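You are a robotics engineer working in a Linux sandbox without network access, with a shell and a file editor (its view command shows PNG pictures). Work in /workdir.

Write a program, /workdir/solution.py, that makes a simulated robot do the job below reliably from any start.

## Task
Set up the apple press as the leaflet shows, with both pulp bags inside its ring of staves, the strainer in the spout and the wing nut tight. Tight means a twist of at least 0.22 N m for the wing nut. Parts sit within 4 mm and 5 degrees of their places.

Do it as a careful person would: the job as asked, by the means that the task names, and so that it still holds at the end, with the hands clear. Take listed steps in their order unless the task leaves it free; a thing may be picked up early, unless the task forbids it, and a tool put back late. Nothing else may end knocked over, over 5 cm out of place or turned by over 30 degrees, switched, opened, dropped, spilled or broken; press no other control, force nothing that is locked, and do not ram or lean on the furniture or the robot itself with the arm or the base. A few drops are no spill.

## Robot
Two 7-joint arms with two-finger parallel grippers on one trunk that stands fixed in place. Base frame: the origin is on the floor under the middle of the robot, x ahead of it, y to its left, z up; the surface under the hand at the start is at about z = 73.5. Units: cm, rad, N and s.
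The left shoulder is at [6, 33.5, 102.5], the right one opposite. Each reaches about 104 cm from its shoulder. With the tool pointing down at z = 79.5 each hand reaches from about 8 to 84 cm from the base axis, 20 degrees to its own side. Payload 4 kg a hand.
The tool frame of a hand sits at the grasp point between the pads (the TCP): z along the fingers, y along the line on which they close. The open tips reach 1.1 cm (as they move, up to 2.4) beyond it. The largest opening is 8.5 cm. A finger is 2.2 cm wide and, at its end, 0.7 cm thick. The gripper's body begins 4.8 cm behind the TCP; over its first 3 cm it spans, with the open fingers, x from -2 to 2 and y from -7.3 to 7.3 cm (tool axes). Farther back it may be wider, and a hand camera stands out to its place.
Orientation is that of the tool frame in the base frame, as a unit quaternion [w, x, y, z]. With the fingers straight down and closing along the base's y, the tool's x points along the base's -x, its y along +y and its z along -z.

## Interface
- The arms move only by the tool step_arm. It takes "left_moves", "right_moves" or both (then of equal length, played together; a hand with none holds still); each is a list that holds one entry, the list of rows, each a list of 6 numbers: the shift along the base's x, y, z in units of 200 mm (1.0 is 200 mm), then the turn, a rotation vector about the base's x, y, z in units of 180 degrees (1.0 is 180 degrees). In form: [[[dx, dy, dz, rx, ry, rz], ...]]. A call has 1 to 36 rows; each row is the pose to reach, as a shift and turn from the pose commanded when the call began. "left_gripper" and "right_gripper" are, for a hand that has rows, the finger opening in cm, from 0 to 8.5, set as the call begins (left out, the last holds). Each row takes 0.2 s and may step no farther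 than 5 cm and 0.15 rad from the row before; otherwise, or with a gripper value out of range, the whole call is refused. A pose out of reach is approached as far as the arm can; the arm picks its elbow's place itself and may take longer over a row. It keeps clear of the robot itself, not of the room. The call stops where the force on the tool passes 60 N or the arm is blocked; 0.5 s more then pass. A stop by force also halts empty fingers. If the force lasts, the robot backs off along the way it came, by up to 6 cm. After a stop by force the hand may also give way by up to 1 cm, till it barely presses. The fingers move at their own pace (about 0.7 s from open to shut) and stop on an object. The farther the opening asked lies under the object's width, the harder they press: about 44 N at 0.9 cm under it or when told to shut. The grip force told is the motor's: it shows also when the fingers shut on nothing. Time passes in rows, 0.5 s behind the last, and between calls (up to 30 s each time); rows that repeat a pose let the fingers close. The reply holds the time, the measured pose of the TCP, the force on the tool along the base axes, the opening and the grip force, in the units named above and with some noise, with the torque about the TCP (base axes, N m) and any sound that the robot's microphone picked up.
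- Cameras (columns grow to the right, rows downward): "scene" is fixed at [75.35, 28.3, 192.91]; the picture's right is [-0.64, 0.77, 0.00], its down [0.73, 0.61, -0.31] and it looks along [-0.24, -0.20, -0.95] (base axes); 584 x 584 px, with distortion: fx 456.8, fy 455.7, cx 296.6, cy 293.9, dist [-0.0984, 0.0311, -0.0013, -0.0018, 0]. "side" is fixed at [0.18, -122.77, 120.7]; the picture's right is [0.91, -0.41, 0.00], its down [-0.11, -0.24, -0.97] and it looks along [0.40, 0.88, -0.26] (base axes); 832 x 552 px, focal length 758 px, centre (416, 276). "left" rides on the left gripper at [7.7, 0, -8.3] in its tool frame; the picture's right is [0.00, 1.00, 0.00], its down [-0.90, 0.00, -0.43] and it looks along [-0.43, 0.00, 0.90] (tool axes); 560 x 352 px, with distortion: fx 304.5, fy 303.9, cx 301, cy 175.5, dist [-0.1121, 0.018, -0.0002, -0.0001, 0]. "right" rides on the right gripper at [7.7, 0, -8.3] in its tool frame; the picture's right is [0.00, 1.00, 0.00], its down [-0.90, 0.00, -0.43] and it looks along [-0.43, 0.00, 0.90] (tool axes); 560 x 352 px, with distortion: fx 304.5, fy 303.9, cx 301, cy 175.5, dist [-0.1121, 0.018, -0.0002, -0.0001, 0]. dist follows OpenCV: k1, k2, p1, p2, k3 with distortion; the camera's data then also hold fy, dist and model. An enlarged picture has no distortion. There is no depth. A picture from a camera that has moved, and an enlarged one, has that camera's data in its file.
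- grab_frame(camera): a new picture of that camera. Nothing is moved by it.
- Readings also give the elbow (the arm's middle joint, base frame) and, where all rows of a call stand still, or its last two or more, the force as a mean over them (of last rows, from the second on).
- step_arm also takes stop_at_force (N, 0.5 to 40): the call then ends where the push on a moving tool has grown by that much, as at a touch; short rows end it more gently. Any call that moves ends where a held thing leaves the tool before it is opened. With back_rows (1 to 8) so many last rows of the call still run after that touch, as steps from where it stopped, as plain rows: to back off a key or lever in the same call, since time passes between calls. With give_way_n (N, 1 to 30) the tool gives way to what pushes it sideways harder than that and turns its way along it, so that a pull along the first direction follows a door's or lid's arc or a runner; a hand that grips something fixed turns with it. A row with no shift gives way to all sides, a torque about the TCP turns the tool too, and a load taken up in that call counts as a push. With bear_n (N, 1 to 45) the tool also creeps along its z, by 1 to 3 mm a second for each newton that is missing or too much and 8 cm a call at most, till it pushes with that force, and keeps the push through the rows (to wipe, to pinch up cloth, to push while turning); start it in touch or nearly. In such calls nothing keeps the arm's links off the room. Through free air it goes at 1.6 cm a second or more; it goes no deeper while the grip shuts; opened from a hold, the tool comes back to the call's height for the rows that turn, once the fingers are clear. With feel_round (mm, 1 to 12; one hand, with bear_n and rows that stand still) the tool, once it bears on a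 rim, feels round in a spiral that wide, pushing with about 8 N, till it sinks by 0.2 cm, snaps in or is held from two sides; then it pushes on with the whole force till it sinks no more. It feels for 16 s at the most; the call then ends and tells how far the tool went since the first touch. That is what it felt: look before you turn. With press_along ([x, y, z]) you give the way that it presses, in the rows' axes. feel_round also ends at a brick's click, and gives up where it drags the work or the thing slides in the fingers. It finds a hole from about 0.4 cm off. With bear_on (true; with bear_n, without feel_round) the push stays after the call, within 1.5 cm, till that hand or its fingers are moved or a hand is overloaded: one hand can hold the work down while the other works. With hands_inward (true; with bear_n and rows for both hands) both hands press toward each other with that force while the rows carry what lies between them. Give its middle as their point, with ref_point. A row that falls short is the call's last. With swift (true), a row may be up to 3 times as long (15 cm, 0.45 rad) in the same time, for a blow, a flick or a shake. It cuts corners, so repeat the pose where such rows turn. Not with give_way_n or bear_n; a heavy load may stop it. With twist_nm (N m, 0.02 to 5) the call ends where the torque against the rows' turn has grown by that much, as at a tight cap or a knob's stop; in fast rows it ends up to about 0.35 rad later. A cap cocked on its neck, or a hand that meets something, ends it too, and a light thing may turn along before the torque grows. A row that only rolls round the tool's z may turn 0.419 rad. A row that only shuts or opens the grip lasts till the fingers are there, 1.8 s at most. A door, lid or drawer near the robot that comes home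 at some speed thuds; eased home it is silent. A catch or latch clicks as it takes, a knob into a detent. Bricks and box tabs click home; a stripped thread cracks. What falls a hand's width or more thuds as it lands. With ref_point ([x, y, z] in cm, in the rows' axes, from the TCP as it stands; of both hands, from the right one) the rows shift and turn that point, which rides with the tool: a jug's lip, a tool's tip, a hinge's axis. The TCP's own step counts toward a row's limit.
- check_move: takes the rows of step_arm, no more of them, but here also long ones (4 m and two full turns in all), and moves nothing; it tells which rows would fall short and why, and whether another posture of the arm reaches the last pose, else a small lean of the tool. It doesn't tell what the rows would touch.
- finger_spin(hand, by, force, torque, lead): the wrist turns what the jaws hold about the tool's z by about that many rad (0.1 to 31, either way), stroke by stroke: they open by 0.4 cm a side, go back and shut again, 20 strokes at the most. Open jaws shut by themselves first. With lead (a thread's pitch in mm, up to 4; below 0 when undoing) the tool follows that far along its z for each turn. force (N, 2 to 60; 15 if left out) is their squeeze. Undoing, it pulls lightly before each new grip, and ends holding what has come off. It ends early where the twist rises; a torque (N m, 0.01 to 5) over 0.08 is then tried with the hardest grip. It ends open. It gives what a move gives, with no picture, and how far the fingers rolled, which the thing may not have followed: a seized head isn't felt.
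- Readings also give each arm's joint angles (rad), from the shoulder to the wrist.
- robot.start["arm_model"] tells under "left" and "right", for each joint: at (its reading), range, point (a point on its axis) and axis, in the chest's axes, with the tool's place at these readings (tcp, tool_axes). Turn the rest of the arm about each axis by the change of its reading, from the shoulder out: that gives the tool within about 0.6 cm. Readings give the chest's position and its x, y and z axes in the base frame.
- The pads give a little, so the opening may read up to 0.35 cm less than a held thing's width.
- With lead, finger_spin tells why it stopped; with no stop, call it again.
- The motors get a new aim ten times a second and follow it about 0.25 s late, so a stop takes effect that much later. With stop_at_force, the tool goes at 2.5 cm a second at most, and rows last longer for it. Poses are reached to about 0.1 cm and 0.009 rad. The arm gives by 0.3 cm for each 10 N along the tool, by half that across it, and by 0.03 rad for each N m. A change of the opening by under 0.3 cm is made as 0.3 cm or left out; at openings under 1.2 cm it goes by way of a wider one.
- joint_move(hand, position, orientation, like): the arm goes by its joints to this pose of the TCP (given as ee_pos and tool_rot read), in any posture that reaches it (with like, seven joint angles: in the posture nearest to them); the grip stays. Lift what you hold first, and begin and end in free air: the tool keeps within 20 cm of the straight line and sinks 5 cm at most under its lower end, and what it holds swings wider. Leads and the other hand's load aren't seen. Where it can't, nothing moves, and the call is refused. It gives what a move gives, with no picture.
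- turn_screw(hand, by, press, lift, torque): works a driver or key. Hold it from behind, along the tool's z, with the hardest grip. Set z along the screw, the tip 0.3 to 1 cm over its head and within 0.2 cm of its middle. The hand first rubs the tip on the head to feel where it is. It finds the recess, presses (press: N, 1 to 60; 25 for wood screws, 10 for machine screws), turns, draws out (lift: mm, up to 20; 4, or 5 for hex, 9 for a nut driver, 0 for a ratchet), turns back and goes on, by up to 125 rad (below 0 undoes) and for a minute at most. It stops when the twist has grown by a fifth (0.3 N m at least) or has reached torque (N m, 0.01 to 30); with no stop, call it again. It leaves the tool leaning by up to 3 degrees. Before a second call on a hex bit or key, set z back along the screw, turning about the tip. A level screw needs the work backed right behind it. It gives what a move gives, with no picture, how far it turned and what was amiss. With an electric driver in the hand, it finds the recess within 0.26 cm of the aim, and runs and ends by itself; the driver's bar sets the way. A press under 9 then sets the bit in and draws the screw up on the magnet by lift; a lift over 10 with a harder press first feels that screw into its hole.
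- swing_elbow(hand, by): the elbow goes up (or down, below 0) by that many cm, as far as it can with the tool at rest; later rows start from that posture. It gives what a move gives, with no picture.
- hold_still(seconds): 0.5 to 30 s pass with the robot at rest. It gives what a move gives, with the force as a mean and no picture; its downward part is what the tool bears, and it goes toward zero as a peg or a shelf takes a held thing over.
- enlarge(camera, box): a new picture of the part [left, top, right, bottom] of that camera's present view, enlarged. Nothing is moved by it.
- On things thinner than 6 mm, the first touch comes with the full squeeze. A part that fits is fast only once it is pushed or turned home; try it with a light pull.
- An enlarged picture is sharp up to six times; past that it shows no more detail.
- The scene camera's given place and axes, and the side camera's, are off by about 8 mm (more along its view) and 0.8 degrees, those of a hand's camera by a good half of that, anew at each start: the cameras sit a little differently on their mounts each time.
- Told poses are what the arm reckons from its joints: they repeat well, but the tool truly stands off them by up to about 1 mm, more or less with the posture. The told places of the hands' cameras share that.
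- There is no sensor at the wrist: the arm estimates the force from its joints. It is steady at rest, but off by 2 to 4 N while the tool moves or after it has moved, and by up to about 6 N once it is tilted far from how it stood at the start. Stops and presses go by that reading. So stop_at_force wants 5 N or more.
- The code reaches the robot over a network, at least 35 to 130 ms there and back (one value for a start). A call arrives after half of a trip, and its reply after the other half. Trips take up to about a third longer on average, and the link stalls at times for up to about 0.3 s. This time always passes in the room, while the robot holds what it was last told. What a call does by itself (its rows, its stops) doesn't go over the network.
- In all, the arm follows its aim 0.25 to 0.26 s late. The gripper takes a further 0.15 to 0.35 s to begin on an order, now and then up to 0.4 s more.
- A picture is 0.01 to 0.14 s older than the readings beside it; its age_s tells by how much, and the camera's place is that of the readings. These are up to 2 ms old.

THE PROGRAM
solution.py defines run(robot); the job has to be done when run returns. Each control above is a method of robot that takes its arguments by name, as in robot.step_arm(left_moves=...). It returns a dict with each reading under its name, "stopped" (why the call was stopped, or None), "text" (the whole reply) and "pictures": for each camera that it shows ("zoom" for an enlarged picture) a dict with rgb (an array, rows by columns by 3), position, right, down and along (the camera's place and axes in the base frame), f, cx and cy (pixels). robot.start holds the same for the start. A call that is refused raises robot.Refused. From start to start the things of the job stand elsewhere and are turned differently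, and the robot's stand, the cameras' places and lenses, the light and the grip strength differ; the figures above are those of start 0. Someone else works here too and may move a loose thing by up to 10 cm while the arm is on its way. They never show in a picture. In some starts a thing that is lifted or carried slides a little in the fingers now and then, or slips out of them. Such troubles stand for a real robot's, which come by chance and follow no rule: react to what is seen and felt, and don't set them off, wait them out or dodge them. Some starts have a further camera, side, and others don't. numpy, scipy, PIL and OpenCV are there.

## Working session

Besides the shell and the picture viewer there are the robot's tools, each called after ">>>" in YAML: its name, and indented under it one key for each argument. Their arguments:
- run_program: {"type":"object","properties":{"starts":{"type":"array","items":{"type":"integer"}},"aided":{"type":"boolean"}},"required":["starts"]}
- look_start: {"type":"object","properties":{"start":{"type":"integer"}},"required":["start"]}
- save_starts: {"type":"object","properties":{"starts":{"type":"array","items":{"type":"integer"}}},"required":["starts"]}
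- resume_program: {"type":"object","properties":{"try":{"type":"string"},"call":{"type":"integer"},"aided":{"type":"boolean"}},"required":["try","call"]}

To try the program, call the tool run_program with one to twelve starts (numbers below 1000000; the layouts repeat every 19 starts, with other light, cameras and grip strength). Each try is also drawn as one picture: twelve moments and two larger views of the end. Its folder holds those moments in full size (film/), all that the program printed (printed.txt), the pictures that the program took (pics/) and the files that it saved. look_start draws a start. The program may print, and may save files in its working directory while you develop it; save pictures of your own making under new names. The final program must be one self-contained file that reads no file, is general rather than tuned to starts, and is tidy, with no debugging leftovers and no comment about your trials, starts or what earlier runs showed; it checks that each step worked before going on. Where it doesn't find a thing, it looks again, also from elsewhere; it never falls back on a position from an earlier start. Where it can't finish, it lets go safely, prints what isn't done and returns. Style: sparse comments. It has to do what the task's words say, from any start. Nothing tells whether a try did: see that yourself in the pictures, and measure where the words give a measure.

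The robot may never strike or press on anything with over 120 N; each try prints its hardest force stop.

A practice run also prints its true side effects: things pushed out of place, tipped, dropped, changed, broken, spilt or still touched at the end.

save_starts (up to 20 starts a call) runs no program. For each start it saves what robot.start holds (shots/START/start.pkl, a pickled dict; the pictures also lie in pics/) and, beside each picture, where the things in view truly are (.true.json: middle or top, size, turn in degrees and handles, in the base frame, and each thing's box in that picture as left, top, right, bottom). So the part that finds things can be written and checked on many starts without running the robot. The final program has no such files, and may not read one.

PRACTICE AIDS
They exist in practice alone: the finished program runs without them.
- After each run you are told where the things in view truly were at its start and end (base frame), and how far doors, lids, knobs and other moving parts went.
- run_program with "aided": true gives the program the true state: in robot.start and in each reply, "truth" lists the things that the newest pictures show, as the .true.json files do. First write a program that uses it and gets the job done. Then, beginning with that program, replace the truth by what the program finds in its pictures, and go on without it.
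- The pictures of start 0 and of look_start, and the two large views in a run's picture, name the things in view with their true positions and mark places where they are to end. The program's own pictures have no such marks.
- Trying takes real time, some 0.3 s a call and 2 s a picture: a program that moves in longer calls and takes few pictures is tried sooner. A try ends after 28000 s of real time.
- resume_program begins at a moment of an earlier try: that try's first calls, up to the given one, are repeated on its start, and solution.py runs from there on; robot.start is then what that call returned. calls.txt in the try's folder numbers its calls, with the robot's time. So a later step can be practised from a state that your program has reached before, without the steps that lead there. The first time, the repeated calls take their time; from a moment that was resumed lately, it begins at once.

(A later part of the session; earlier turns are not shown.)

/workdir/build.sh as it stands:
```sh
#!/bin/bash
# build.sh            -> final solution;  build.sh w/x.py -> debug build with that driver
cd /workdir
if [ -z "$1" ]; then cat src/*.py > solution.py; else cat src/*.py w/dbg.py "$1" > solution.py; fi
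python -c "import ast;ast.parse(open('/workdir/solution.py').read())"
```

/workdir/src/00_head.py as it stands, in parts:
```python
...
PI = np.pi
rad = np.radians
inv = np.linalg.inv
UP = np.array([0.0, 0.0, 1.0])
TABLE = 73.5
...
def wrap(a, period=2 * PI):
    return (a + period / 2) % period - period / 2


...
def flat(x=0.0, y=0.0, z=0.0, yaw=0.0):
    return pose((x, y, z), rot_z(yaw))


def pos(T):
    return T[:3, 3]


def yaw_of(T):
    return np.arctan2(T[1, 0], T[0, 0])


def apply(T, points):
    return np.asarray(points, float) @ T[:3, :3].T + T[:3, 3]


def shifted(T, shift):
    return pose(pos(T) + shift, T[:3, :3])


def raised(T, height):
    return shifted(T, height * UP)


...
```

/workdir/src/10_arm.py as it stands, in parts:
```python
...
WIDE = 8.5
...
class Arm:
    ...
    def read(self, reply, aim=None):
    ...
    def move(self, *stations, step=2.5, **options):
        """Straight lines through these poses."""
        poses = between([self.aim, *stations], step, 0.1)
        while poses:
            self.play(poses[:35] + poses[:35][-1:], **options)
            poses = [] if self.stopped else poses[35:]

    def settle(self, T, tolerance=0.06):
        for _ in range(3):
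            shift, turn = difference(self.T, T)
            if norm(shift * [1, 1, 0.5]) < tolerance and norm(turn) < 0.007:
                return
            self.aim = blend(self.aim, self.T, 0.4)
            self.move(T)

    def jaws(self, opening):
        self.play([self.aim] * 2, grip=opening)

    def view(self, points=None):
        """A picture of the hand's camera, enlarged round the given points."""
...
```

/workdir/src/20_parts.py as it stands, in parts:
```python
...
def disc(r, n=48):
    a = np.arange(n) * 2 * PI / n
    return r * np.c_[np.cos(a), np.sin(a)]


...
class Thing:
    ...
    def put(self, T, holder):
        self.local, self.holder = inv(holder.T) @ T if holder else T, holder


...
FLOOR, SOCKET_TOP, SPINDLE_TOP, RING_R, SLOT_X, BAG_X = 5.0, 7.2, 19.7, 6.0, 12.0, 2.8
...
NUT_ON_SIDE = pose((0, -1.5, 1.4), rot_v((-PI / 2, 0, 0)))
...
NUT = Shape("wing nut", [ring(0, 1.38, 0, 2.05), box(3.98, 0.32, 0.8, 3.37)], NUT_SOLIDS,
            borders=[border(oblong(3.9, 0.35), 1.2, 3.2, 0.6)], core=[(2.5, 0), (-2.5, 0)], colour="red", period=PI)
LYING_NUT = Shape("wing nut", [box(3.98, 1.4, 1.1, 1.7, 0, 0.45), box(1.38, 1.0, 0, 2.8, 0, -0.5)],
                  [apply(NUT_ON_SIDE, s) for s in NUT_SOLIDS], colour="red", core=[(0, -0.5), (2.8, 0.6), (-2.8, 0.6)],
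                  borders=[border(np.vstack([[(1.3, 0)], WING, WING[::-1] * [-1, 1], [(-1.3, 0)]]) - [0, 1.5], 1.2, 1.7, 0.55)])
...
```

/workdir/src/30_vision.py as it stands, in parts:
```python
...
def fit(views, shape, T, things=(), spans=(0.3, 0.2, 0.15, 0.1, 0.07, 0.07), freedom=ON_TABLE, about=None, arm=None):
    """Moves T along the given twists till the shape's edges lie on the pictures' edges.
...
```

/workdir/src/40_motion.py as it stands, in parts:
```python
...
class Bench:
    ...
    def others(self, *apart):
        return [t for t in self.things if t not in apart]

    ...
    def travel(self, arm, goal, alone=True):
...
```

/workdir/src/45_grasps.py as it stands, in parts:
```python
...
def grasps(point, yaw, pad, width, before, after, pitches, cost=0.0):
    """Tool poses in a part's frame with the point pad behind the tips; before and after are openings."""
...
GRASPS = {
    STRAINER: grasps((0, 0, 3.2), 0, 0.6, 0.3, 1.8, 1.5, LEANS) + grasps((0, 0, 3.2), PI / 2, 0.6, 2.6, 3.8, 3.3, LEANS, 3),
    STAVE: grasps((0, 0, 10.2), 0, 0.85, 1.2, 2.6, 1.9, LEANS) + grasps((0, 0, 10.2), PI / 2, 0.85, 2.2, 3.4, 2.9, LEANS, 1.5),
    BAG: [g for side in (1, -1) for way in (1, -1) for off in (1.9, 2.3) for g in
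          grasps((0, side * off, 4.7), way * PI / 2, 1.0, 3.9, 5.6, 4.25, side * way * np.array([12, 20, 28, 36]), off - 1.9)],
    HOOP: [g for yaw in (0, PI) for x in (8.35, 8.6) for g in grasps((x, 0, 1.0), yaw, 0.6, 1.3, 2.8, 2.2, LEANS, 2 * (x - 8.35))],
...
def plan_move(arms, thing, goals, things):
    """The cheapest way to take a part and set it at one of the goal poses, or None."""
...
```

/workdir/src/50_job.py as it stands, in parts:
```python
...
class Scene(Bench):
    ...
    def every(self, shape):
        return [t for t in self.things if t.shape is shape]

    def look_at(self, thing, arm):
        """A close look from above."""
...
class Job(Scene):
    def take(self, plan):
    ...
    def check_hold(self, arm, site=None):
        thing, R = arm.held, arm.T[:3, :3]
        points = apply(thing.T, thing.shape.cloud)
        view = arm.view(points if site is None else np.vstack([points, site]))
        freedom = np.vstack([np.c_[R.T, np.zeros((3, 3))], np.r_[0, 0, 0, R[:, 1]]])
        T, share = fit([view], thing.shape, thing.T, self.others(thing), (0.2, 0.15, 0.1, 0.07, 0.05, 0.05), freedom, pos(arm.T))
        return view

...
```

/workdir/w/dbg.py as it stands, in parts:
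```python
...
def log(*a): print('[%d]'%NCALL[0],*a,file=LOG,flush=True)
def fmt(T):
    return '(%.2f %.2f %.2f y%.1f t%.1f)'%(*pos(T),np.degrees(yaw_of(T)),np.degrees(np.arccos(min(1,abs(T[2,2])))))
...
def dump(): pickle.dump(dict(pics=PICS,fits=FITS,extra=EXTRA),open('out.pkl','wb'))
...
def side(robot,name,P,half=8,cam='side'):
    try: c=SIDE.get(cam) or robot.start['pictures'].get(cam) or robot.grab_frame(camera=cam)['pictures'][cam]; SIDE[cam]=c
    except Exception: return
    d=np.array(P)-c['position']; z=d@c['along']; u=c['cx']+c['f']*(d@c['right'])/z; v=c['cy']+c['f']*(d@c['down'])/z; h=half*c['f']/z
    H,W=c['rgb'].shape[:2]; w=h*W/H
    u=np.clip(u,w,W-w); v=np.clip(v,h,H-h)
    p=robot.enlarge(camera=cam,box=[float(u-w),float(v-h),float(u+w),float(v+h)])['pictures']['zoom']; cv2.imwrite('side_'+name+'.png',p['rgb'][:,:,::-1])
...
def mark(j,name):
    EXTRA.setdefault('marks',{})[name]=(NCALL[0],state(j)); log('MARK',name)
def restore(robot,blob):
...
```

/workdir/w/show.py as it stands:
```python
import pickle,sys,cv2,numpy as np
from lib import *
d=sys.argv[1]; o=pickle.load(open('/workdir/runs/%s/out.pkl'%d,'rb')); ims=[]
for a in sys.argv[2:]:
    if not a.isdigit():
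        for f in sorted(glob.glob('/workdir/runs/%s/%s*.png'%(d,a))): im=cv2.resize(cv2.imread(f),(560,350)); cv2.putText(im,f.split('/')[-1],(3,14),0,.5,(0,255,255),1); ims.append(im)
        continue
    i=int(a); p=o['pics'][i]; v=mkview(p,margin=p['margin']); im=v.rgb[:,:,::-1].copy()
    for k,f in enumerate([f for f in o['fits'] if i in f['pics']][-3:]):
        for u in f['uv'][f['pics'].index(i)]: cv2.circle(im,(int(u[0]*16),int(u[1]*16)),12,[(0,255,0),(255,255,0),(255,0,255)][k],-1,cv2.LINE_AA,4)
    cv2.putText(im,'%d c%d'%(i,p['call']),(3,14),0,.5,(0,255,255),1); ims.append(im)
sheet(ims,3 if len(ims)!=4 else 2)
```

View /workdir/w/a.png

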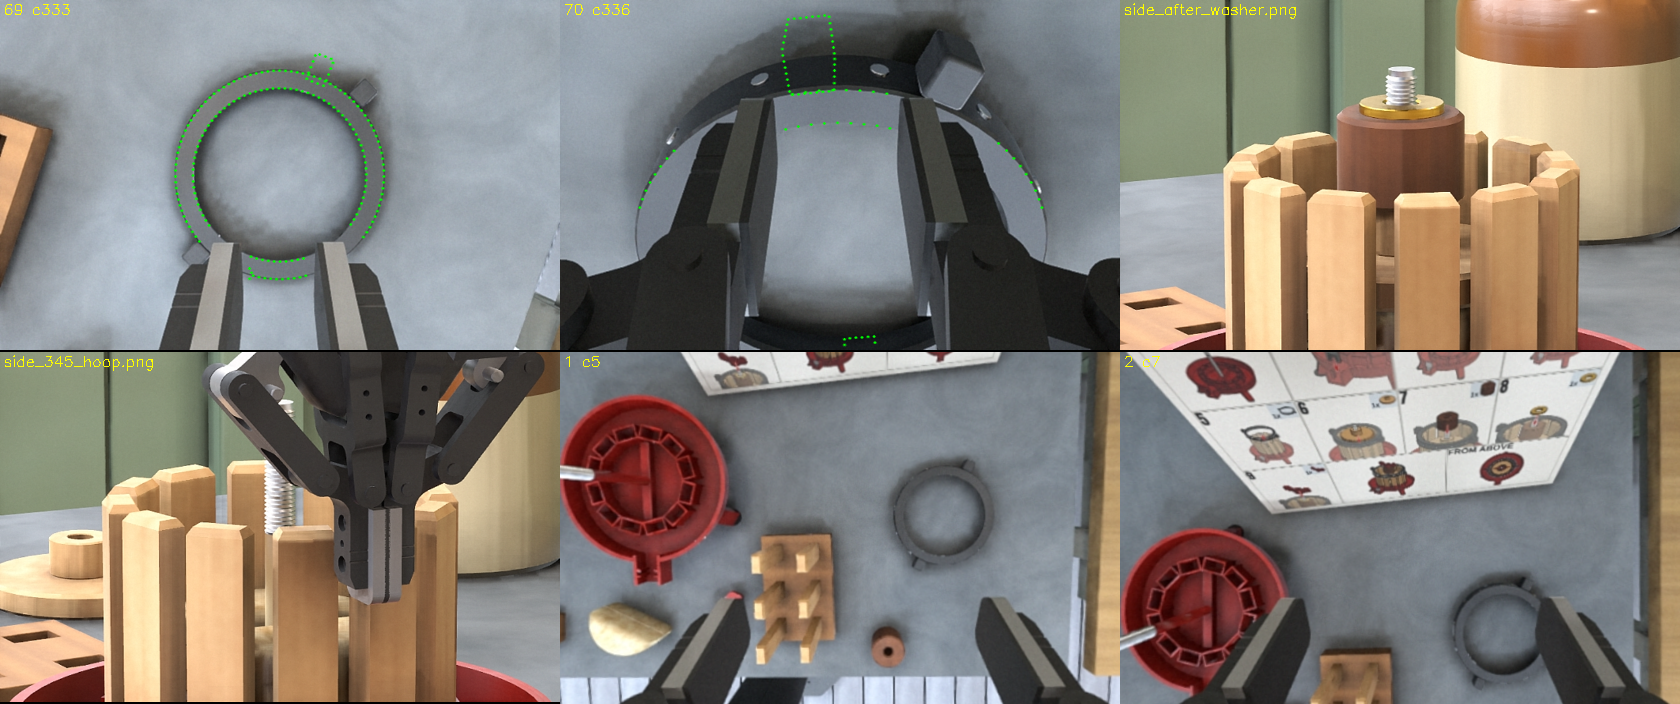

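```bash
cd /workdir && cat > w/blob.py <<'E'
import pickle,sys,base64
d,name=sys.argv[1:3]
o=pickle.load(open('/workdir/runs/%s/out.pkl'%d,'rb')); m=o['extra']['marks']
n,st=m[name]
if len(sys.argv)>3: st['things'][0]=m[sys.argv[3]][1]['things'][0]
print('BLOB=%r'%base64.b64encode(pickle.dumps((n,st))).decode()); print('call',n,file=sys.stderr)
E
cat > w/e3.py <<'E'
GRASPS[LYING_NUT]=[g for way in (1,-1) for g in grasps((0,0.67,1.45),way*PI/2,0.55,7.96,WIDE,WIDE,way*np.array([10,20,30,40,50]))]
def run(robot):
    j=restore(robot,BLOB)
    try:
        print(j.left.low,j.left.high,j.left.upper,j.left.fore,j.left.hand)
        t=j.every(LYING_NUT)[0]; j.right.jaws(WIDE)
        j.look_at(t,j.right)
        goals=[j.pan.T@flat(z=19.3,yaw=a)@inv(NUT_ON_SIDE) for a in rad(np.arange(0,360,15))]
        p=plan_move(j.arms,t,goals,j.others(t))
        log('PLAN',p.arm.side,p.cost,fmt(p.start@p.grasp.tool),fmt(p.goal@p.grasp.tool))
        j.take(p); arm=p.arm
        tool=p.goal@inv(t.local)
        j.travel(arm,raised(tool,3))
        top=pos(j.pan.T)+SPINDLE_TOP*UP
        j.check_hold(arm,top+np.c_[disc(2),np.zeros(48)]); side(j.robot,'a',top+UP,5)
        arm.move(raised(tool,.9),stop_at_force=9); arm.settle(raised(tool,.9)); side(j.robot,'b',top+UP,4)
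        mark(j,'above')
        arm.move(raised(tool,-1),stop_at_force=7)
        log('NUT base z',(t.T@NUT_ON_SIDE)[2,3]-TABLE); side(j.robot,'c',top+UP,4); j.check_hold(arm,top+np.c_[disc(2),np.zeros(48)])
        mark(j,'on')
        arm.jaws(WIDE); side(j.robot,'d',top+UP,4)
        T=t.T@NUT_ON_SIDE; arm.held=None; t.shape=NUT; t.put(T,j.pan)
        arm.move(shifted(arm.aim,-3*arm.aim[:3,2]+3*UP),step=1); side(j.robot,'e',top+UP,4)
        v=arm.view(apply(t.T,NUT.cloud)); fit([v],NUT,t.T,j.others(t),freedom=np.eye(6))
        mark(j,'nut')
    finally: dump()
E
python w/blob.py 009_start0 washer staves > w/b.py && cat w/b.py w/e3.py > w/drv.py && ./build.sh w/drv.py; grep -n "^41[2-4]" runs/009_start0/calls.txt | cut -c1-200; head -5 runs/009_start0/calls.txt | cut -c1-200
```

```text
412:412 957.0 s step_arm
413:413 958.8 s step_arm
414:414 958.9 s enlarge
1 7.3 s joint_move
2 17.6 s joint_move
3 17.7 s grab_frame
4 19.7 s joint_move
5 19.8 s grab_framecall 414
```

>>> resume_program:
  try: "009_start0"
  call: 414

```text
start 0: the program ran to its end; ended at 1009 s after 28 calls; force stops 0; side effects: none; picture: runs/010_start0/film.png
truly, at the start (base frame, cm): apple press pan middle [54.5, 2.1, 83.4], turned -90.0 degrees; beech stave middle [46.2, 31.7, 79.6], turned 6.0 degrees; beech stave middle [51.5, 32.3, 79.6], turned 6.0 degrees; beech stave middle [56.9, 32.9, 79.6], turned 6.0 degrees; beech stave middle [46.8, 26.5, 79.6], turned 6.0 degrees; beech stave middle [52.1, 27.1, 79.6], turned 6.0 degrees; beech stave middle [57.5, 27.7, 79.6], turned 6.0 degrees; beech stave middle [34.9, -14.0, 79.6], turned 1.0 degrees; beech stave middle [40.3, -13.9, 79.6], turned 1.0 degrees; beech stave middle [45.7, -13.8, 79.6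], turned 1.0 degrees; beech stave middle [35.0, -19.2, 79.6], turned 1.0 degrees; beech stave middle [40.4, -19.1, 79.6], turned 1.0 degrees; beech stave middle [45.8, -19.0, 79.6], turned 1.0 degrees; apple pulp bag middle [34.2, 8.1, 76.5], turned 154.0 degrees; apple pulp bag middle [33.6, 53.8, 76.5], turned 16.0 degrees; spout strainer middle [34.6, 27.8, 75.8], turned -95.0 degrees
truly, at the end (base frame, cm): apple press pan middle [54.5, 2.1, 83.4], turned -90.0 degrees; beech stave middle [51.5, 6.4, 84.0], turned 45.0 degrees; beech stave middle [54.2, 7.9, 84.0], turned 16.0 degrees; beech stave middle [51.5, -2.1, 84.0], turned -45.0 degrees; beech stave middle [49.9, 3.7, 84.0], turned -105.0 degrees; beech stave middle [49.9, 0.6, 84.0], turned 105.0 degrees; beech stave middle [54.2, -3.7, 84.0], turned -15.0 degrees; beech stave middle [57.3, -3.7, 84.0], turned -165.0 degrees; beech stave middle [60.0, -2.1, 84.0], turned -135.0 degrees; beech stave middle [61.5, 0.6, 84.0], turned 75.0 degrees; beech stave middle [57.3, 7.9, 84.0], turned 165.0 degrees; beech stave middle [60.0, 6.4, 84.0], turned 135.0 degrees; beech stave middle [61.5, 3.7, 84.0], turned -74.0 degrees; apple pulp bag middle [56.0, -0.7, 81.5], turned -89.0 degrees; apple pulp bag middle [55.8, 5.1, 81.5], turned 86.0 degrees; spout strainer middle [43.8, 2.1, 80.4], turned -90.0 degrees
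[-3.05 -2.2  -3.05  0.03 -3.05 -2.04 -3.05] [3.05 2.2  3.05 2.53 3.05 2.04 3.05] 42.082073380478775 31.43234639666597 30.95000807754337
```

```bash
cd /workdir/w && cut -c1-250 ../runs/010_start0/log.txt && python show.py 010_start0 0 1 2 3 4 side_
```

```text
[415]   step r 2 {'right_gripper': 8.5} t960 [55.82  2.21 98.77] g 8.49 F [ 0.   0.4 -0.3] M [-0.02 -0.14 -0.09]  
[416]   join r   t966 [34.6  -2.19 98.1 ] g 8.49 F [0.4 0.1 0.5] M [ 0.12  0.04 -0.04]  
[417] fit wing nut pics [0] (36.14 -4.98 73.50 y155.4 t0.0) moved [-0.26 -0.06  0.  ] [ 0.   0.  -0.4] share 0.93
[417] PLAN left 0.1656432390770015 (35.81 -5.71 75.70 y-114.6 t10.0) (55.98 2.98 95.10 y-104.5 t80.0)
[418]   step l 2 {'left_gripper': 8.5} t968 [ 30.05  54.01 109.98] g 8.52 F [-0.3  1.2  0.6] M [-0.23  0.    0.28]  
[419]   step r 2  t969 [34.59 -2.18 98.08] g 8.49 F [0.7 0.4 0.4] M [ 0.1   0.07 -0.06]  
[420]   join r   t978 [ 30.02 -54.   110.01] g 8.49 F [ 0.1  2.  -1.4] M [-0.17 -0.03 -0.08]  
[421]   join l   t985 [35.81 -5.79 92.67] g 8.52 F [ 0.2  0.9 -0.2] M [-0.11  0.1   0.21]  
[422]   step l 6  t987 [35.74 -5.73 80.68] g 8.52 F [-1.5  0.4  0.8] M [-0.14 -0.04  0.22]  
[423] fit wing nut pics [1] (36.11 -5.05 73.50 y156.3 t0.0) moved [-0.03 -0.08  0.  ] [0.   0.   0.89] share 0.81
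[424]   step l 4 {'stop_at_force': 9} t990 [35.82 -5.75 75.65] g 8.52 F [ 1.3  1.2 -0.4] M [-0.1   0.14  0.34]  
[425]   step l 2 {'left_gripper': 6.46} t991 [35.82 -5.76 75.69] g 8.01 F [1.2 1.4 0. ] M [-0.16  0.15  0.32]  
[426]   step l 6  t993 [35.8  -5.85 80.71] g 8.01 F [ 0.3  0.3 -1.9] M [0.   0.07 0.11]  
[427]   step l 10  t995 [35.77 -5.78 93.24] g 6.51 F [-1.9  1.2  0.2] M [-0.1 -0.2  0.2] stopped in row 6 (left hand): the held thing left the tool; the commanded pose is now the measured one ['heard: thud', 'stopped in row 6 (left hand): the held th
[428]   join l   t1000 [ 55.99   3.02 101.66] g 6.51 F [-1.9  0.3 -0.1] M [-0.2   0.22  0.29]  
[429]   step l 3  t1002 [55.99  2.97 98.07] g 6.51 F [1.8 1.  2.2] M [0.22 0.17 0.02]  
[430] fit wing nut pics [2] (55.33 0.73 97.24 y165.5 t89.4) moved [-0.11 -0.11 -0.07] [-0.48  0.13  0.  ] share 0.15
[433]   step l 2 {'stop_at_force': 9} t1004 [55.97  2.99 95.93] g 6.51 F [-0.7  0.   4.5] M [0.63 0.11 0.29]  
[434] MARK above
[435]   step l 2 {'stop_at_force': 7} t1005 [55.98  3.   94.05] g 6.51 F [ 0.  -0.1  2.4] M [0.34 0.24 0.13]  
[435] NUT base z 18.29312059558964
[437] fit wing nut pics [3] (55.57 1.03 93.47 y165.5 t86.6) moved [0.14 0.15 0.17] [ 3.35 -0.86 -0.01] share 0.28
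[437] MARK on
[438]   step l 2 {'left_gripper': 8.5} t1007 [55.97  2.99 94.07] g 8.52 F [ 0.  -0.1  2.4] M [0.36 0.23 0.14]  
[440]   step l 6  t1009 [56.73  5.88 97.58] g 8.52 F [1.3 0.7 0.1] M [-0.07  0.15 -0.07]  
[442] fit wing nut pics [4] (55.92 2.87 92.68 y164.7 t2.3) moved [0.15 0.64 0.86] [-1.35  1.75 -0.84] share 0.30
[442] MARK nut
```

View /workdir/w/a.png

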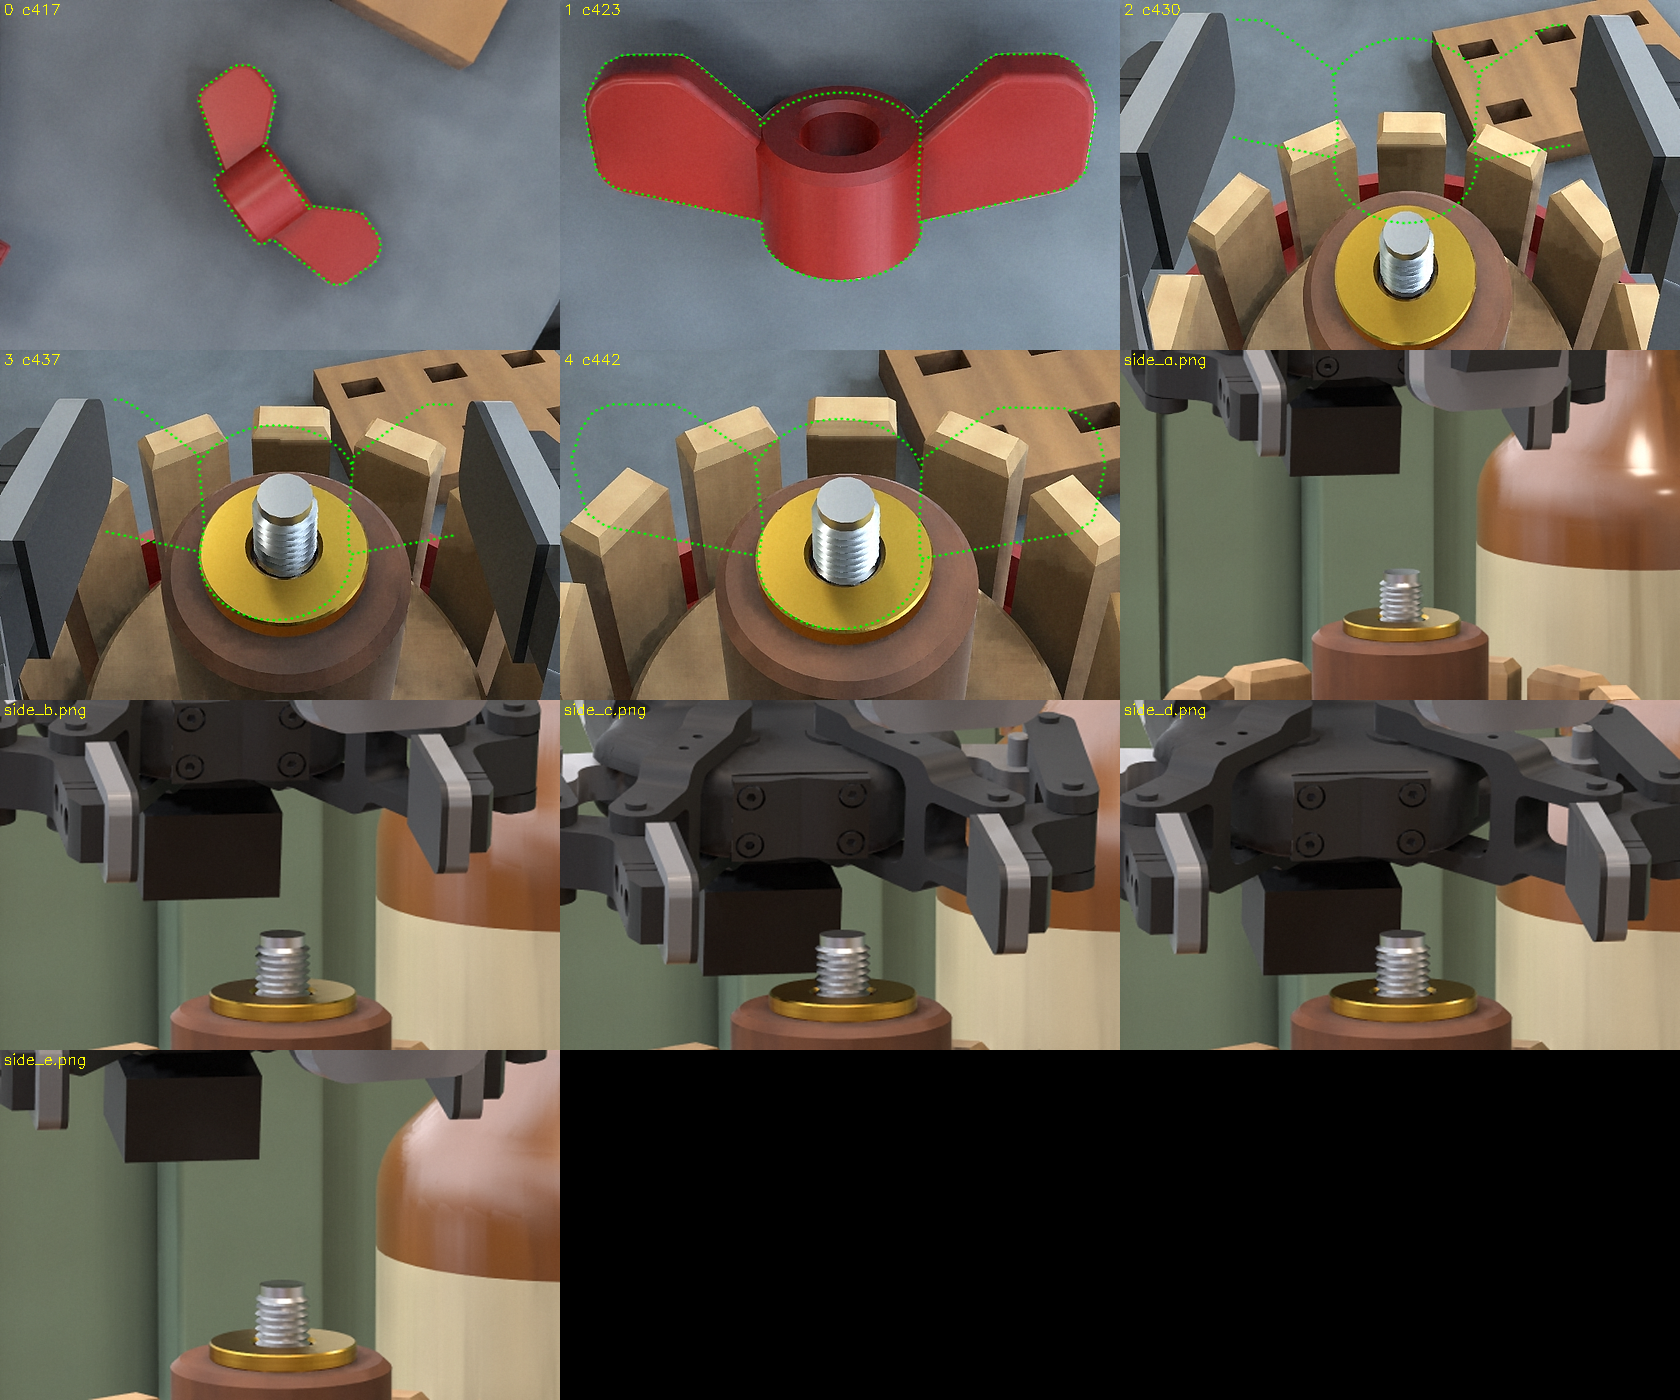

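```bash
cd /workdir && ls runs/010_start0/film runs/010_start0/pics; cat runs/010_start0/printed.txt; sed -n '425,428p' runs/010_start0/calls.txt; grep "^\[427" runs/010_start0/log.txt | cut -c 200-
```

```text
runs/010_start0/film:
00_0s.png
01_32s.png
02_83s.png
03_130s.png
04_170s.png
05_240s.png
06_309s.png
07_431s.png
08_538s.png
09_668s.png
10_919s.png
11_1009s.png

runs/010_start0/pics:
463_zoom.json
463_zoom.png
466_zoom.json
466_zoom.png
473_zoom.json
473_zoom.png
480_zoom.json
480_zoom.png
481_side.json
481_side.png
482_zoom.json
482_zoom.png
484_zoom.json
484_zoom.png
486_zoom.json
486_zoom.png
487_zoom.json
487_zoom.png
489_zoom.json
489_zoom.png
491_zoom.json
491_zoom.png
492_zoom.json
492_zoom.png
[-3.05 -2.2  -3.05  0.03 -3.05 -2.04 -3.05] [3.05 2.2  3.05 2.53 3.05 2.04 3.05] 42.082073380478775 31.43234639666597 30.95000807754337
425 991.3 s step_arm
426 993.1 s step_arm
427 995.1 s step_arm
428 1000.3 s joint_move
: thud', 'stopped in row 6 (left hand): the held thing left the tool; the commanded pose is now the measured one']
```

View /workdir/runs/010_start0/film.png

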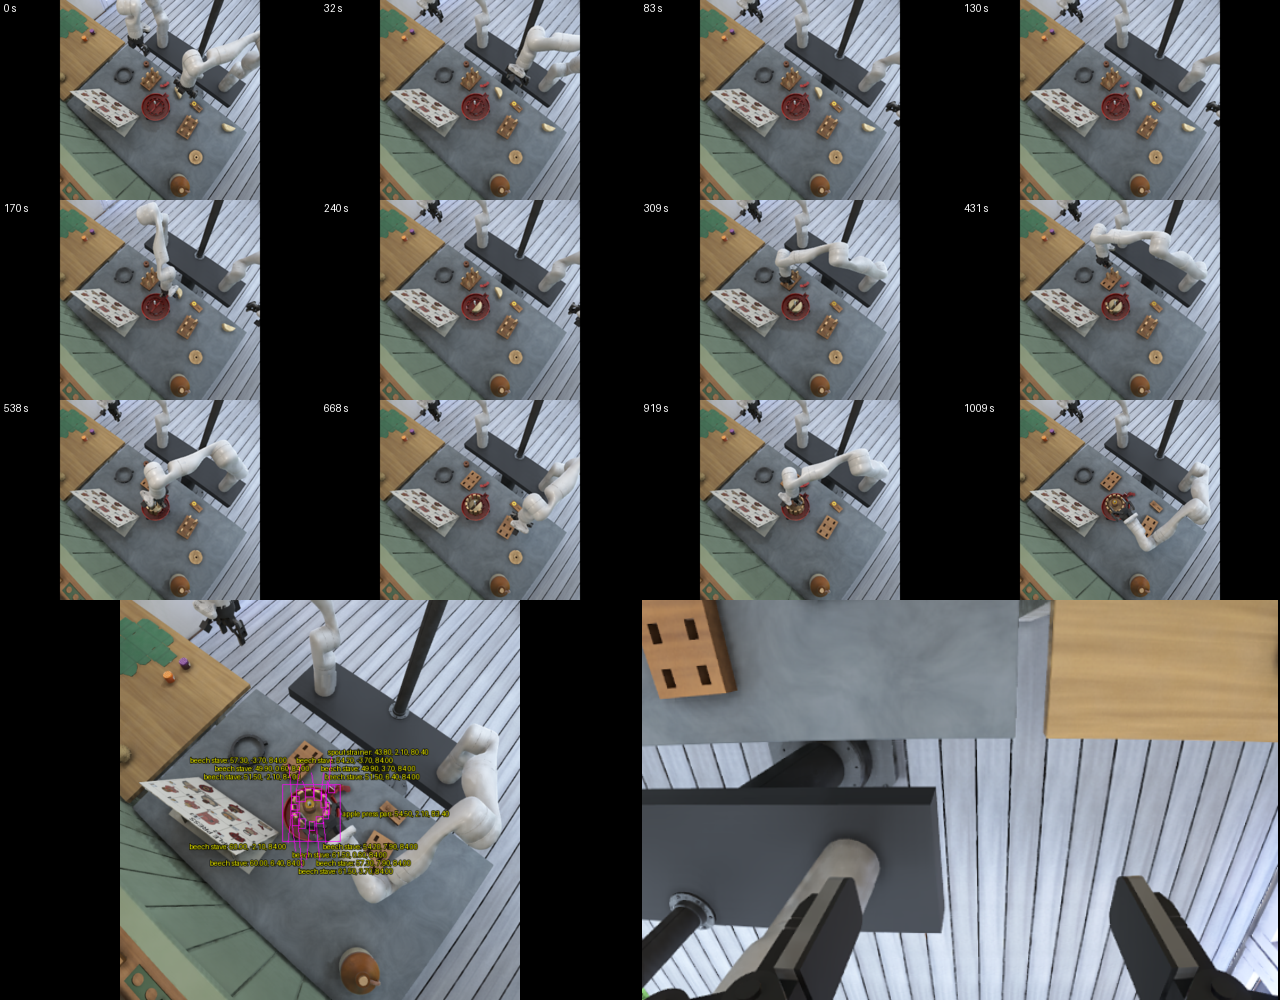

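```bash
cd /workdir && cat > w/e4.py <<'E'
def run(robot):
    j=restore(robot,BLOB); NCALL[0]=425
    try:
        arm=j.left; t=j.every(LYING_NUT)[0]; t.put(flat(36.11,-5.05,73.5,rad(156.3)),arm); arm.held=t
        def look():
            v=arm.view(apply(t.T,t.shape.cloud)); R=arm.T[:3,:3]
            fit([v],t.shape,t.T,(),(0.4,0.3,0.2,0.15,0.1,0.07,0.05),np.vstack([np.c_[R.T,np.zeros((3,3))],np.r_[0,0,0,R[:,1]]]),pos(arm.T))
        look()
        arm.move(raised(arm.aim,1.5),step=1); look()
        for k in range(3):
            arm.read(j.robot.hold_still(seconds=3),arm.aim); look()
        for k in range(4):
            arm.move(raised(arm.aim,4),step=2.5); look()
    finally: dump()
E
cat w/b.py w/e4.py > w/drv.py && ./build.sh w/drv.py
```

```text
(no output)
```

>>> resume_program:
  try: "010_start0"
  call: 425

```text
start 0: the program ran to its end; ended at 1009 s after 17 calls; force stops 0; side effects: bp nut is still touched; picture: runs/011_start0/film.png
truly, at the start (base frame, cm): apple press pan middle [54.5, 2.1, 83.4], turned -90.0 degrees; beech stave middle [46.2, 31.7, 79.6], turned 6.0 degrees; beech stave middle [51.5, 32.3, 79.6], turned 6.0 degrees; beech stave middle [56.9, 32.9, 79.6], turned 6.0 degrees; beech stave middle [46.8, 26.5, 79.6], turned 6.0 degrees; beech stave middle [52.1, 27.1, 79.6], turned 6.0 degrees; beech stave middle [57.5, 27.7, 79.6], turned 6.0 degrees; beech stave middle [34.9, -14.0, 79.6], turned 1.0 degrees; beech stave middle [40.3, -13.9, 79.6], turned 1.0 degrees; beech stave middle [45.7, -13.8, 79.6], turned 1.0 degrees; beech stave middle [35.0, -19.2, 79.6], turned 1.0 degrees; beech stave middle [40.4, -19.1, 79.6], turned 1.0 degrees; beech stave middle [45.8, -19.0, 79.6],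 turned 1.0 degrees; apple pulp bag middle [34.2, 8.1, 76.5], turned 154.0 degrees; apple pulp bag middle [33.6, 53.8, 76.5], turned 16.0 degrees; spout strainer middle [34.6, 27.8, 75.8], turned -95.0 degrees
truly, at the end (base frame, cm): apple press pan middle [54.5, 2.1, 83.4], turned -90.0 degrees; beech stave middle [51.5, 6.4, 84.0], turned 45.0 degrees; beech stave middle [54.2, 7.9, 84.0], turned 16.0 degrees; beech stave middle [51.5, -2.1, 84.0], turned -45.0 degrees; beech stave middle [49.9, 3.7, 84.0], turned -105.0 degrees; beech stave middle [49.9, 0.6, 84.0], turned 105.0 degrees; beech stave middle [54.2, -3.7, 84.0], turned -15.0 degrees; beech stave middle [57.3, -3.7, 84.0], turned -165.0 degrees; beech stave middle [60.0, -2.1, 84.0], turned -135.0 degrees; beech stave middle [61.5, 0.6, 84.0], turned 75.0 degrees; beech stave middle [57.3, 7.9, 84.0], turned 165.0 degrees; beech stave middle [60.0, 6.4, 84.0], turned 135.0 degrees; beech stave middle [61.5, 3.7, 84.0], turned -74.0 degrees; apple pulp bag middle [56.0, -0.7, 81.5], turned -89.0 degrees; apple pulp bag middle [55.8, 5.1, 81.5], turned 86.0 degrees; spout strainer middle [43.8, 2.1, 80.4], turned -90.0 degrees
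```

```bash
cd /workdir/w && cut -c1-250 ../runs/011_start0/log.txt && python show.py 011_start0 0 4 8
```

```text
[426] fit wing nut pics [0] (35.90 -5.36 73.74 y156.3 t2.9) moved [-0.21 -0.31  0.24] [-2.66  1.18  0.  ] share 0.66
[427]   step l 3  t993 [35.77 -5.8  77.19] g 8.01 F [-1.   1.5 -1.2] M [-0.29 -0.18 -0.02]  
[428] fit wing nut pics [1] (35.90 -5.38 75.21 y156.3 t2.4) moved [-0.19 -0.28  0.22] [-2.17  0.96  0.  ] share 0.69
[429]   hold r  {'seconds': 3} t996 [ 30.02 -53.99 110.  ] g 8.49 F [ 0.1  1.  -0.3] M [-0.1  -0.06 -0.03]  
[430] fit wing nut pics [2] (35.89 -5.37 75.18 y156.3 t2.2) moved [-0.19 -0.27  0.21] [-2.03  0.9   0.  ] share 0.69
[431]   hold r  {'seconds': 3} t1000 [ 30.02 -53.99 110.  ] g 8.49 F [ 0.   1.1 -0.4] M [-0.11 -0.07 -0.03]  
[432] fit wing nut pics [3] (35.89 -5.37 75.18 y156.3 t2.3) moved [-0.19 -0.27  0.21] [-2.08  0.92  0.  ] share 0.68
[433]   hold r  {'seconds': 3} t1004 [ 30.02 -53.99 110.  ] g 8.49 F [ 0.1  1.2 -0.4] M [-0.13 -0.06 -0.03]  
[434] fit wing nut pics [4] (35.89 -5.37 75.18 y156.3 t2.3) moved [-0.19 -0.27  0.21] [-2.1   0.93  0.  ] share 0.68
[435]   step l 3  t1005 [35.81 -5.79 81.2 ] g 8.01 F [-1.8  0.6 -0.8] M [-0.16 -0.1   0.07]  
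[436] fit wing nut pics [5] (35.94 -5.37 79.22 y156.3 t2.2) moved [-0.19 -0.28  0.22] [-2.05  0.91  0.  ] share 0.72
[437]   step l 3  t1006 [35.82 -5.79 85.23] g 8.01 F [ 0.4  1.4 -1.7] M [-0.24  0.2   0.14]  
[438] fit wing nut pics [6] (35.95 -5.38 83.26 y156.3 t2.6) moved [-0.19 -0.29  0.23] [-2.41  1.07  0.  ] share 0.72
[439]   step l 3  t1008 [35.77 -5.83 89.17] g 8.01 F [ 1.1  1.8 -3.8] M [-0.15  0.2   0.12]  
[440] fit wing nut pics [7] (35.89 -5.42 87.20 y156.3 t2.7) moved [-0.2  -0.29  0.23] [-2.46  1.09  0.  ] share 0.69
[441]   step l 3  t1009 [35.72 -5.79 93.19] g 8.01 F [-0.3  0.7 -1. ] M [-0.04  0.01  0.34]  
[442] fit wing nut pics [8] (35.85 -5.36 91.20 y156.3 t1.6) moved [-0.19 -0.27  0.21] [-1.49  0.66  0.  ] share 0.66
```

View /workdir/w/a.png

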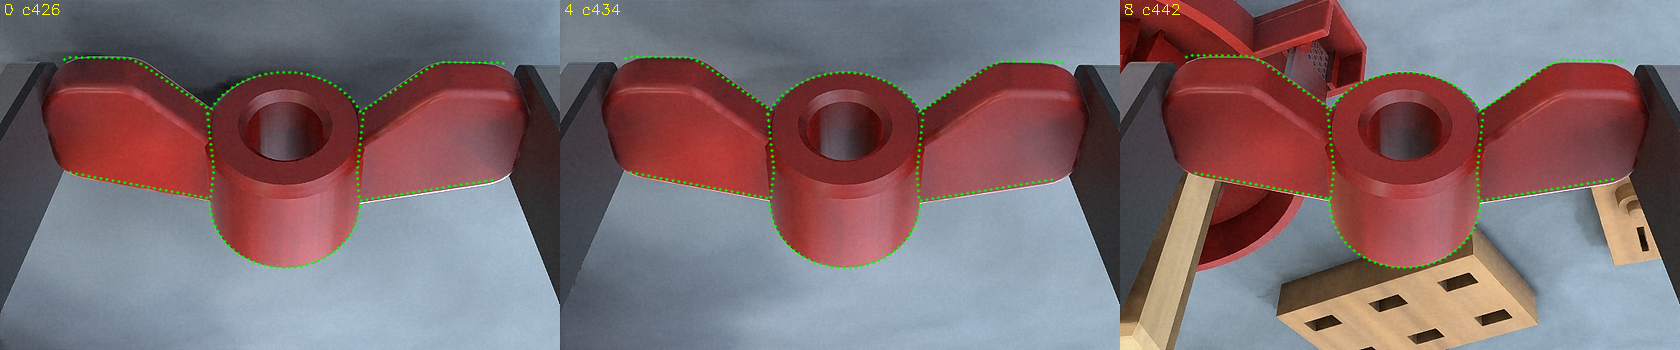

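```bash
cd /workdir && cat > w/e4.py <<'E'
def run(robot):
    j=restore(robot,BLOB); NCALL[0]=425; j.parked={j.right}
    try:
        arm=j.left; t=j.every(LYING_NUT)[0]; t.put(flat(36.11,-5.05,73.5,rad(156.3)),arm); arm.held=t
        arm.move(raised(arm.aim,5),step=1.2)
        for k in range(2):
            arm.move(raised(arm.aim,20)); arm.move(raised(arm.aim,-20))
        if arm.gap<7.5: return
        goal=j.pan.T@flat(z=19.3,yaw=rad(-15))@inv(NUT_ON_SIDE)
        goal=min([j.pan.T@flat(z=19.3,yaw=a)@inv(NUT_ON_SIDE) for a in rad(np.arange(0,360,15))],key=lambda G:abs(wrap(yaw_of(G@inv(t.local))-rad(-104.5))))
        tool=goal@inv(t.local)
        j.travel(arm,raised(tool,3))
        top=pos(j.pan.T)+SPINDLE_TOP*UP
        j.check_hold(arm,top+np.c_[disc(2),np.zeros(48)]); side(j.robot,'a',top+UP,4)
        arm.move(raised(tool,.9),stop_at_force=9); arm.settle(raised(tool,.9)); side(j.robot,'b',top+UP,4)
        mark(j,'above')
        arm.move(raised(tool,-1),stop_at_force=7)
        log('NUT base z',(t.T@NUT_ON_SIDE)[2,3]-TABLE); side(j.robot,'c',top+UP,4); j.check_hold(arm,top+np.c_[disc(2),np.zeros(48)])
        mark(j,'on')
        arm.jaws(WIDE); side(j.robot,'d',top+UP,4)
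        T=t.T@NUT_ON_SIDE; arm.held=None; t.shape=NUT; t.put(T,j.pan)
        arm.move(shifted(arm.aim,-3*arm.aim[:3,2]+3*UP),step=1); side(j.robot,'e',top+UP,4)
        v=arm.view(apply(t.T,NUT.cloud)); fit([v],NUT,t.T,j.others(t),freedom=np.eye(6))
        mark(j,'nut')
    finally: dump()
E
cat w/b.py w/e4.py > w/drv.py && ./build.sh w/drv.py
```

```text
(no output)
```

>>> resume_program:
  try: "010_start0"
  call: 425

```text
start 0: the program ran to its end; ended at 1022 s after 21 calls; force stops 0; side effects: none; picture: runs/012_start0/film.png
truly, at the start (base frame, cm): apple press pan middle [54.5, 2.1, 83.4], turned -90.0 degrees; beech stave middle [46.2, 31.7, 79.6], turned 6.0 degrees; beech stave middle [51.5, 32.3, 79.6], turned 6.0 degrees; beech stave middle [56.9, 32.9, 79.6], turned 6.0 degrees; beech stave middle [46.8, 26.5, 79.6], turned 6.0 degrees; beech stave middle [52.1, 27.1, 79.6], turned 6.0 degrees; beech stave middle [57.5, 27.7, 79.6], turned 6.0 degrees; beech stave middle [34.9, -14.0, 79.6], turned 1.0 degrees; beech stave middle [40.3, -13.9, 79.6], turned 1.0 degrees; beech stave middle [45.7, -13.8, 79.6], turned 1.0 degrees; beech stave middle [35.0, -19.2, 79.6], turned 1.0 degrees; beech stave middle [40.4, -19.1, 79.6], turned 1.0 degrees; beech stave middle [45.8, -19.0, 79.6], turned 1.0 degrees; apple pulp bag middle [34.2, 8.1, 76.5], turned 154.0 degrees; apple pulp bag middle [33.6, 53.8, 76.5], turned 16.0 degrees; spout strainer middle [34.6, 27.8, 75.8], turned -95.0 degrees
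truly, at the end (base frame, cm): apple press pan middle [54.5, 2.1, 83.4], turned -90.0 degrees; beech stave middle [51.5, 6.4, 84.0], turned 45.0 degrees; beech stave middle [54.2, 7.9, 84.0], turned 16.0 degrees; beech stave middle [51.5, -2.1, 84.0], turned -45.0 degrees; beech stave middle [49.9, 3.7, 84.0], turned -105.0 degrees; beech stave middle [50.0, 0.6, 84.0], turned 105.0 degrees; beech stave middle [54.2, -3.7, 84.0], turned -15.0 degrees; beech stave middle [57.3, -3.7, 84.0], turned -165.0 degrees; beech stave middle [60.0, -2.1, 84.0], turned -135.0 degrees; beech stave middle [61.5, 0.6, 84.0], turned 75.0 degrees; beech stave middle [60.0, 6.4, 84.0], turned 135.0 degrees; beech stave middle [61.5, 3.7, 84.0], turned -74.0 degrees; apple pulp bag middle [56.0, -0.7, 81.5], turned -89.0 degrees; spout strainer middle [43.8, 2.1, 80.4], turned -90.0 degrees; top hoop middle [50.8, -37.8, 74.4], turned 154.0 degrees; pressing plate middle [55.8, 2.2, 86.2], turned -71.0 degrees
```

```bash
cd /workdir/w && cut -c1-250 ../runs/012_start0/log.txt && python show.py 012_start0 0 1 2 side_b side_c side_e
```

```text
[426]   step l 6  t993 [35.77 -5.79 80.69] g 8.01 F [ 0.4 -0.6 -1.1] M [0.14 0.08 0.1 ]  
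[427]   step l 10  t996 [ 35.78  -5.78 100.72] g 8.01 F [-0.7  0.7 -0.4] M [-0.25 -0.13  0.25]  
[428]   step l 10  t998 [35.84 -5.78 80.71] g 8.01 F [-3.2  0.1 -2.3] M [-0.02 -0.44  0.16]  
[429]   step l 10  t1001 [ 35.81  -5.77 100.76] g 8.01 F [-1.7  1.4 -2.1] M [-0.26 -0.17  0.03]  
[430]   step l 10  t1004 [35.73 -5.75 80.69] g 8.01 F [-1.   0.8 -1.4] M [-0.2  -0.09  0.26]  
[431]   step l 10  t1006 [ 35.76  -5.72 101.69] g 8.01 F [-0.3  1.4 -2.3] M [-0.18  0.04  0.16]  
[432]   join l   t1013 [ 56.01   3.05 101.72] g 8.01 F [ 1.2  1.  -1.7] M [-0.13  0.24 -0.06]  
[433]   step l 3  t1014 [55.97  3.01 98.06] g 8.01 F [ 1.1 -0.4 -0.7] M [ 0.05  0.16 -0.03]  
[434] fit wing nut pics [0] (55.41 1.10 97.61 y165.2 t88.2) moved [-0.01  0.22  0.33] [-2.05  0.54 -0.01] share 0.65
[437]   step l 2 {'stop_at_force': 9} t1016 [55.98  2.99 95.96] g 8.01 F [-0.7 -0.3 -0.2] M [0.18 0.13 0.28]  
[438] MARK above
[439]   step l 2 {'stop_at_force': 7} t1018 [55.93  2.9  95.21] g 8.01 F [-1.2  0.2 -1.5] M [0.05 0.24 0.35] stopped in row 1 (left hand): the force on the tool changed by as much as was asked; the commanded pose now lies on the row's line, as far al
[439] NUT base z 19.436056655551
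[441] fit wing nut pics [1] (55.36 1.00 94.80 y165.2 t87.1) moved [-0.02  0.23  0.37] [-3.11  0.82 -0.01] share 0.70
[441] MARK on
[442]   step l 2 {'left_gripper': 8.5} t1020 [56.02  2.96 95.31] g 8.52 F [0.5 1.1 2.4] M [0.45 0.17 0.18]  
[444]   step l 6  t1022 [56.72  5.84 98.86] g 8.52 F [ 0.  -0.6  0.3] M [-0.09  0.22 -0.05]  
[446] fit wing nut pics [2] (55.69 2.16 92.90 y164.7 t1.1) moved [-0.14 -0.04 -0.13] [ 0.7   0.54 -0.55] share 0.82
[446] MARK nut
```

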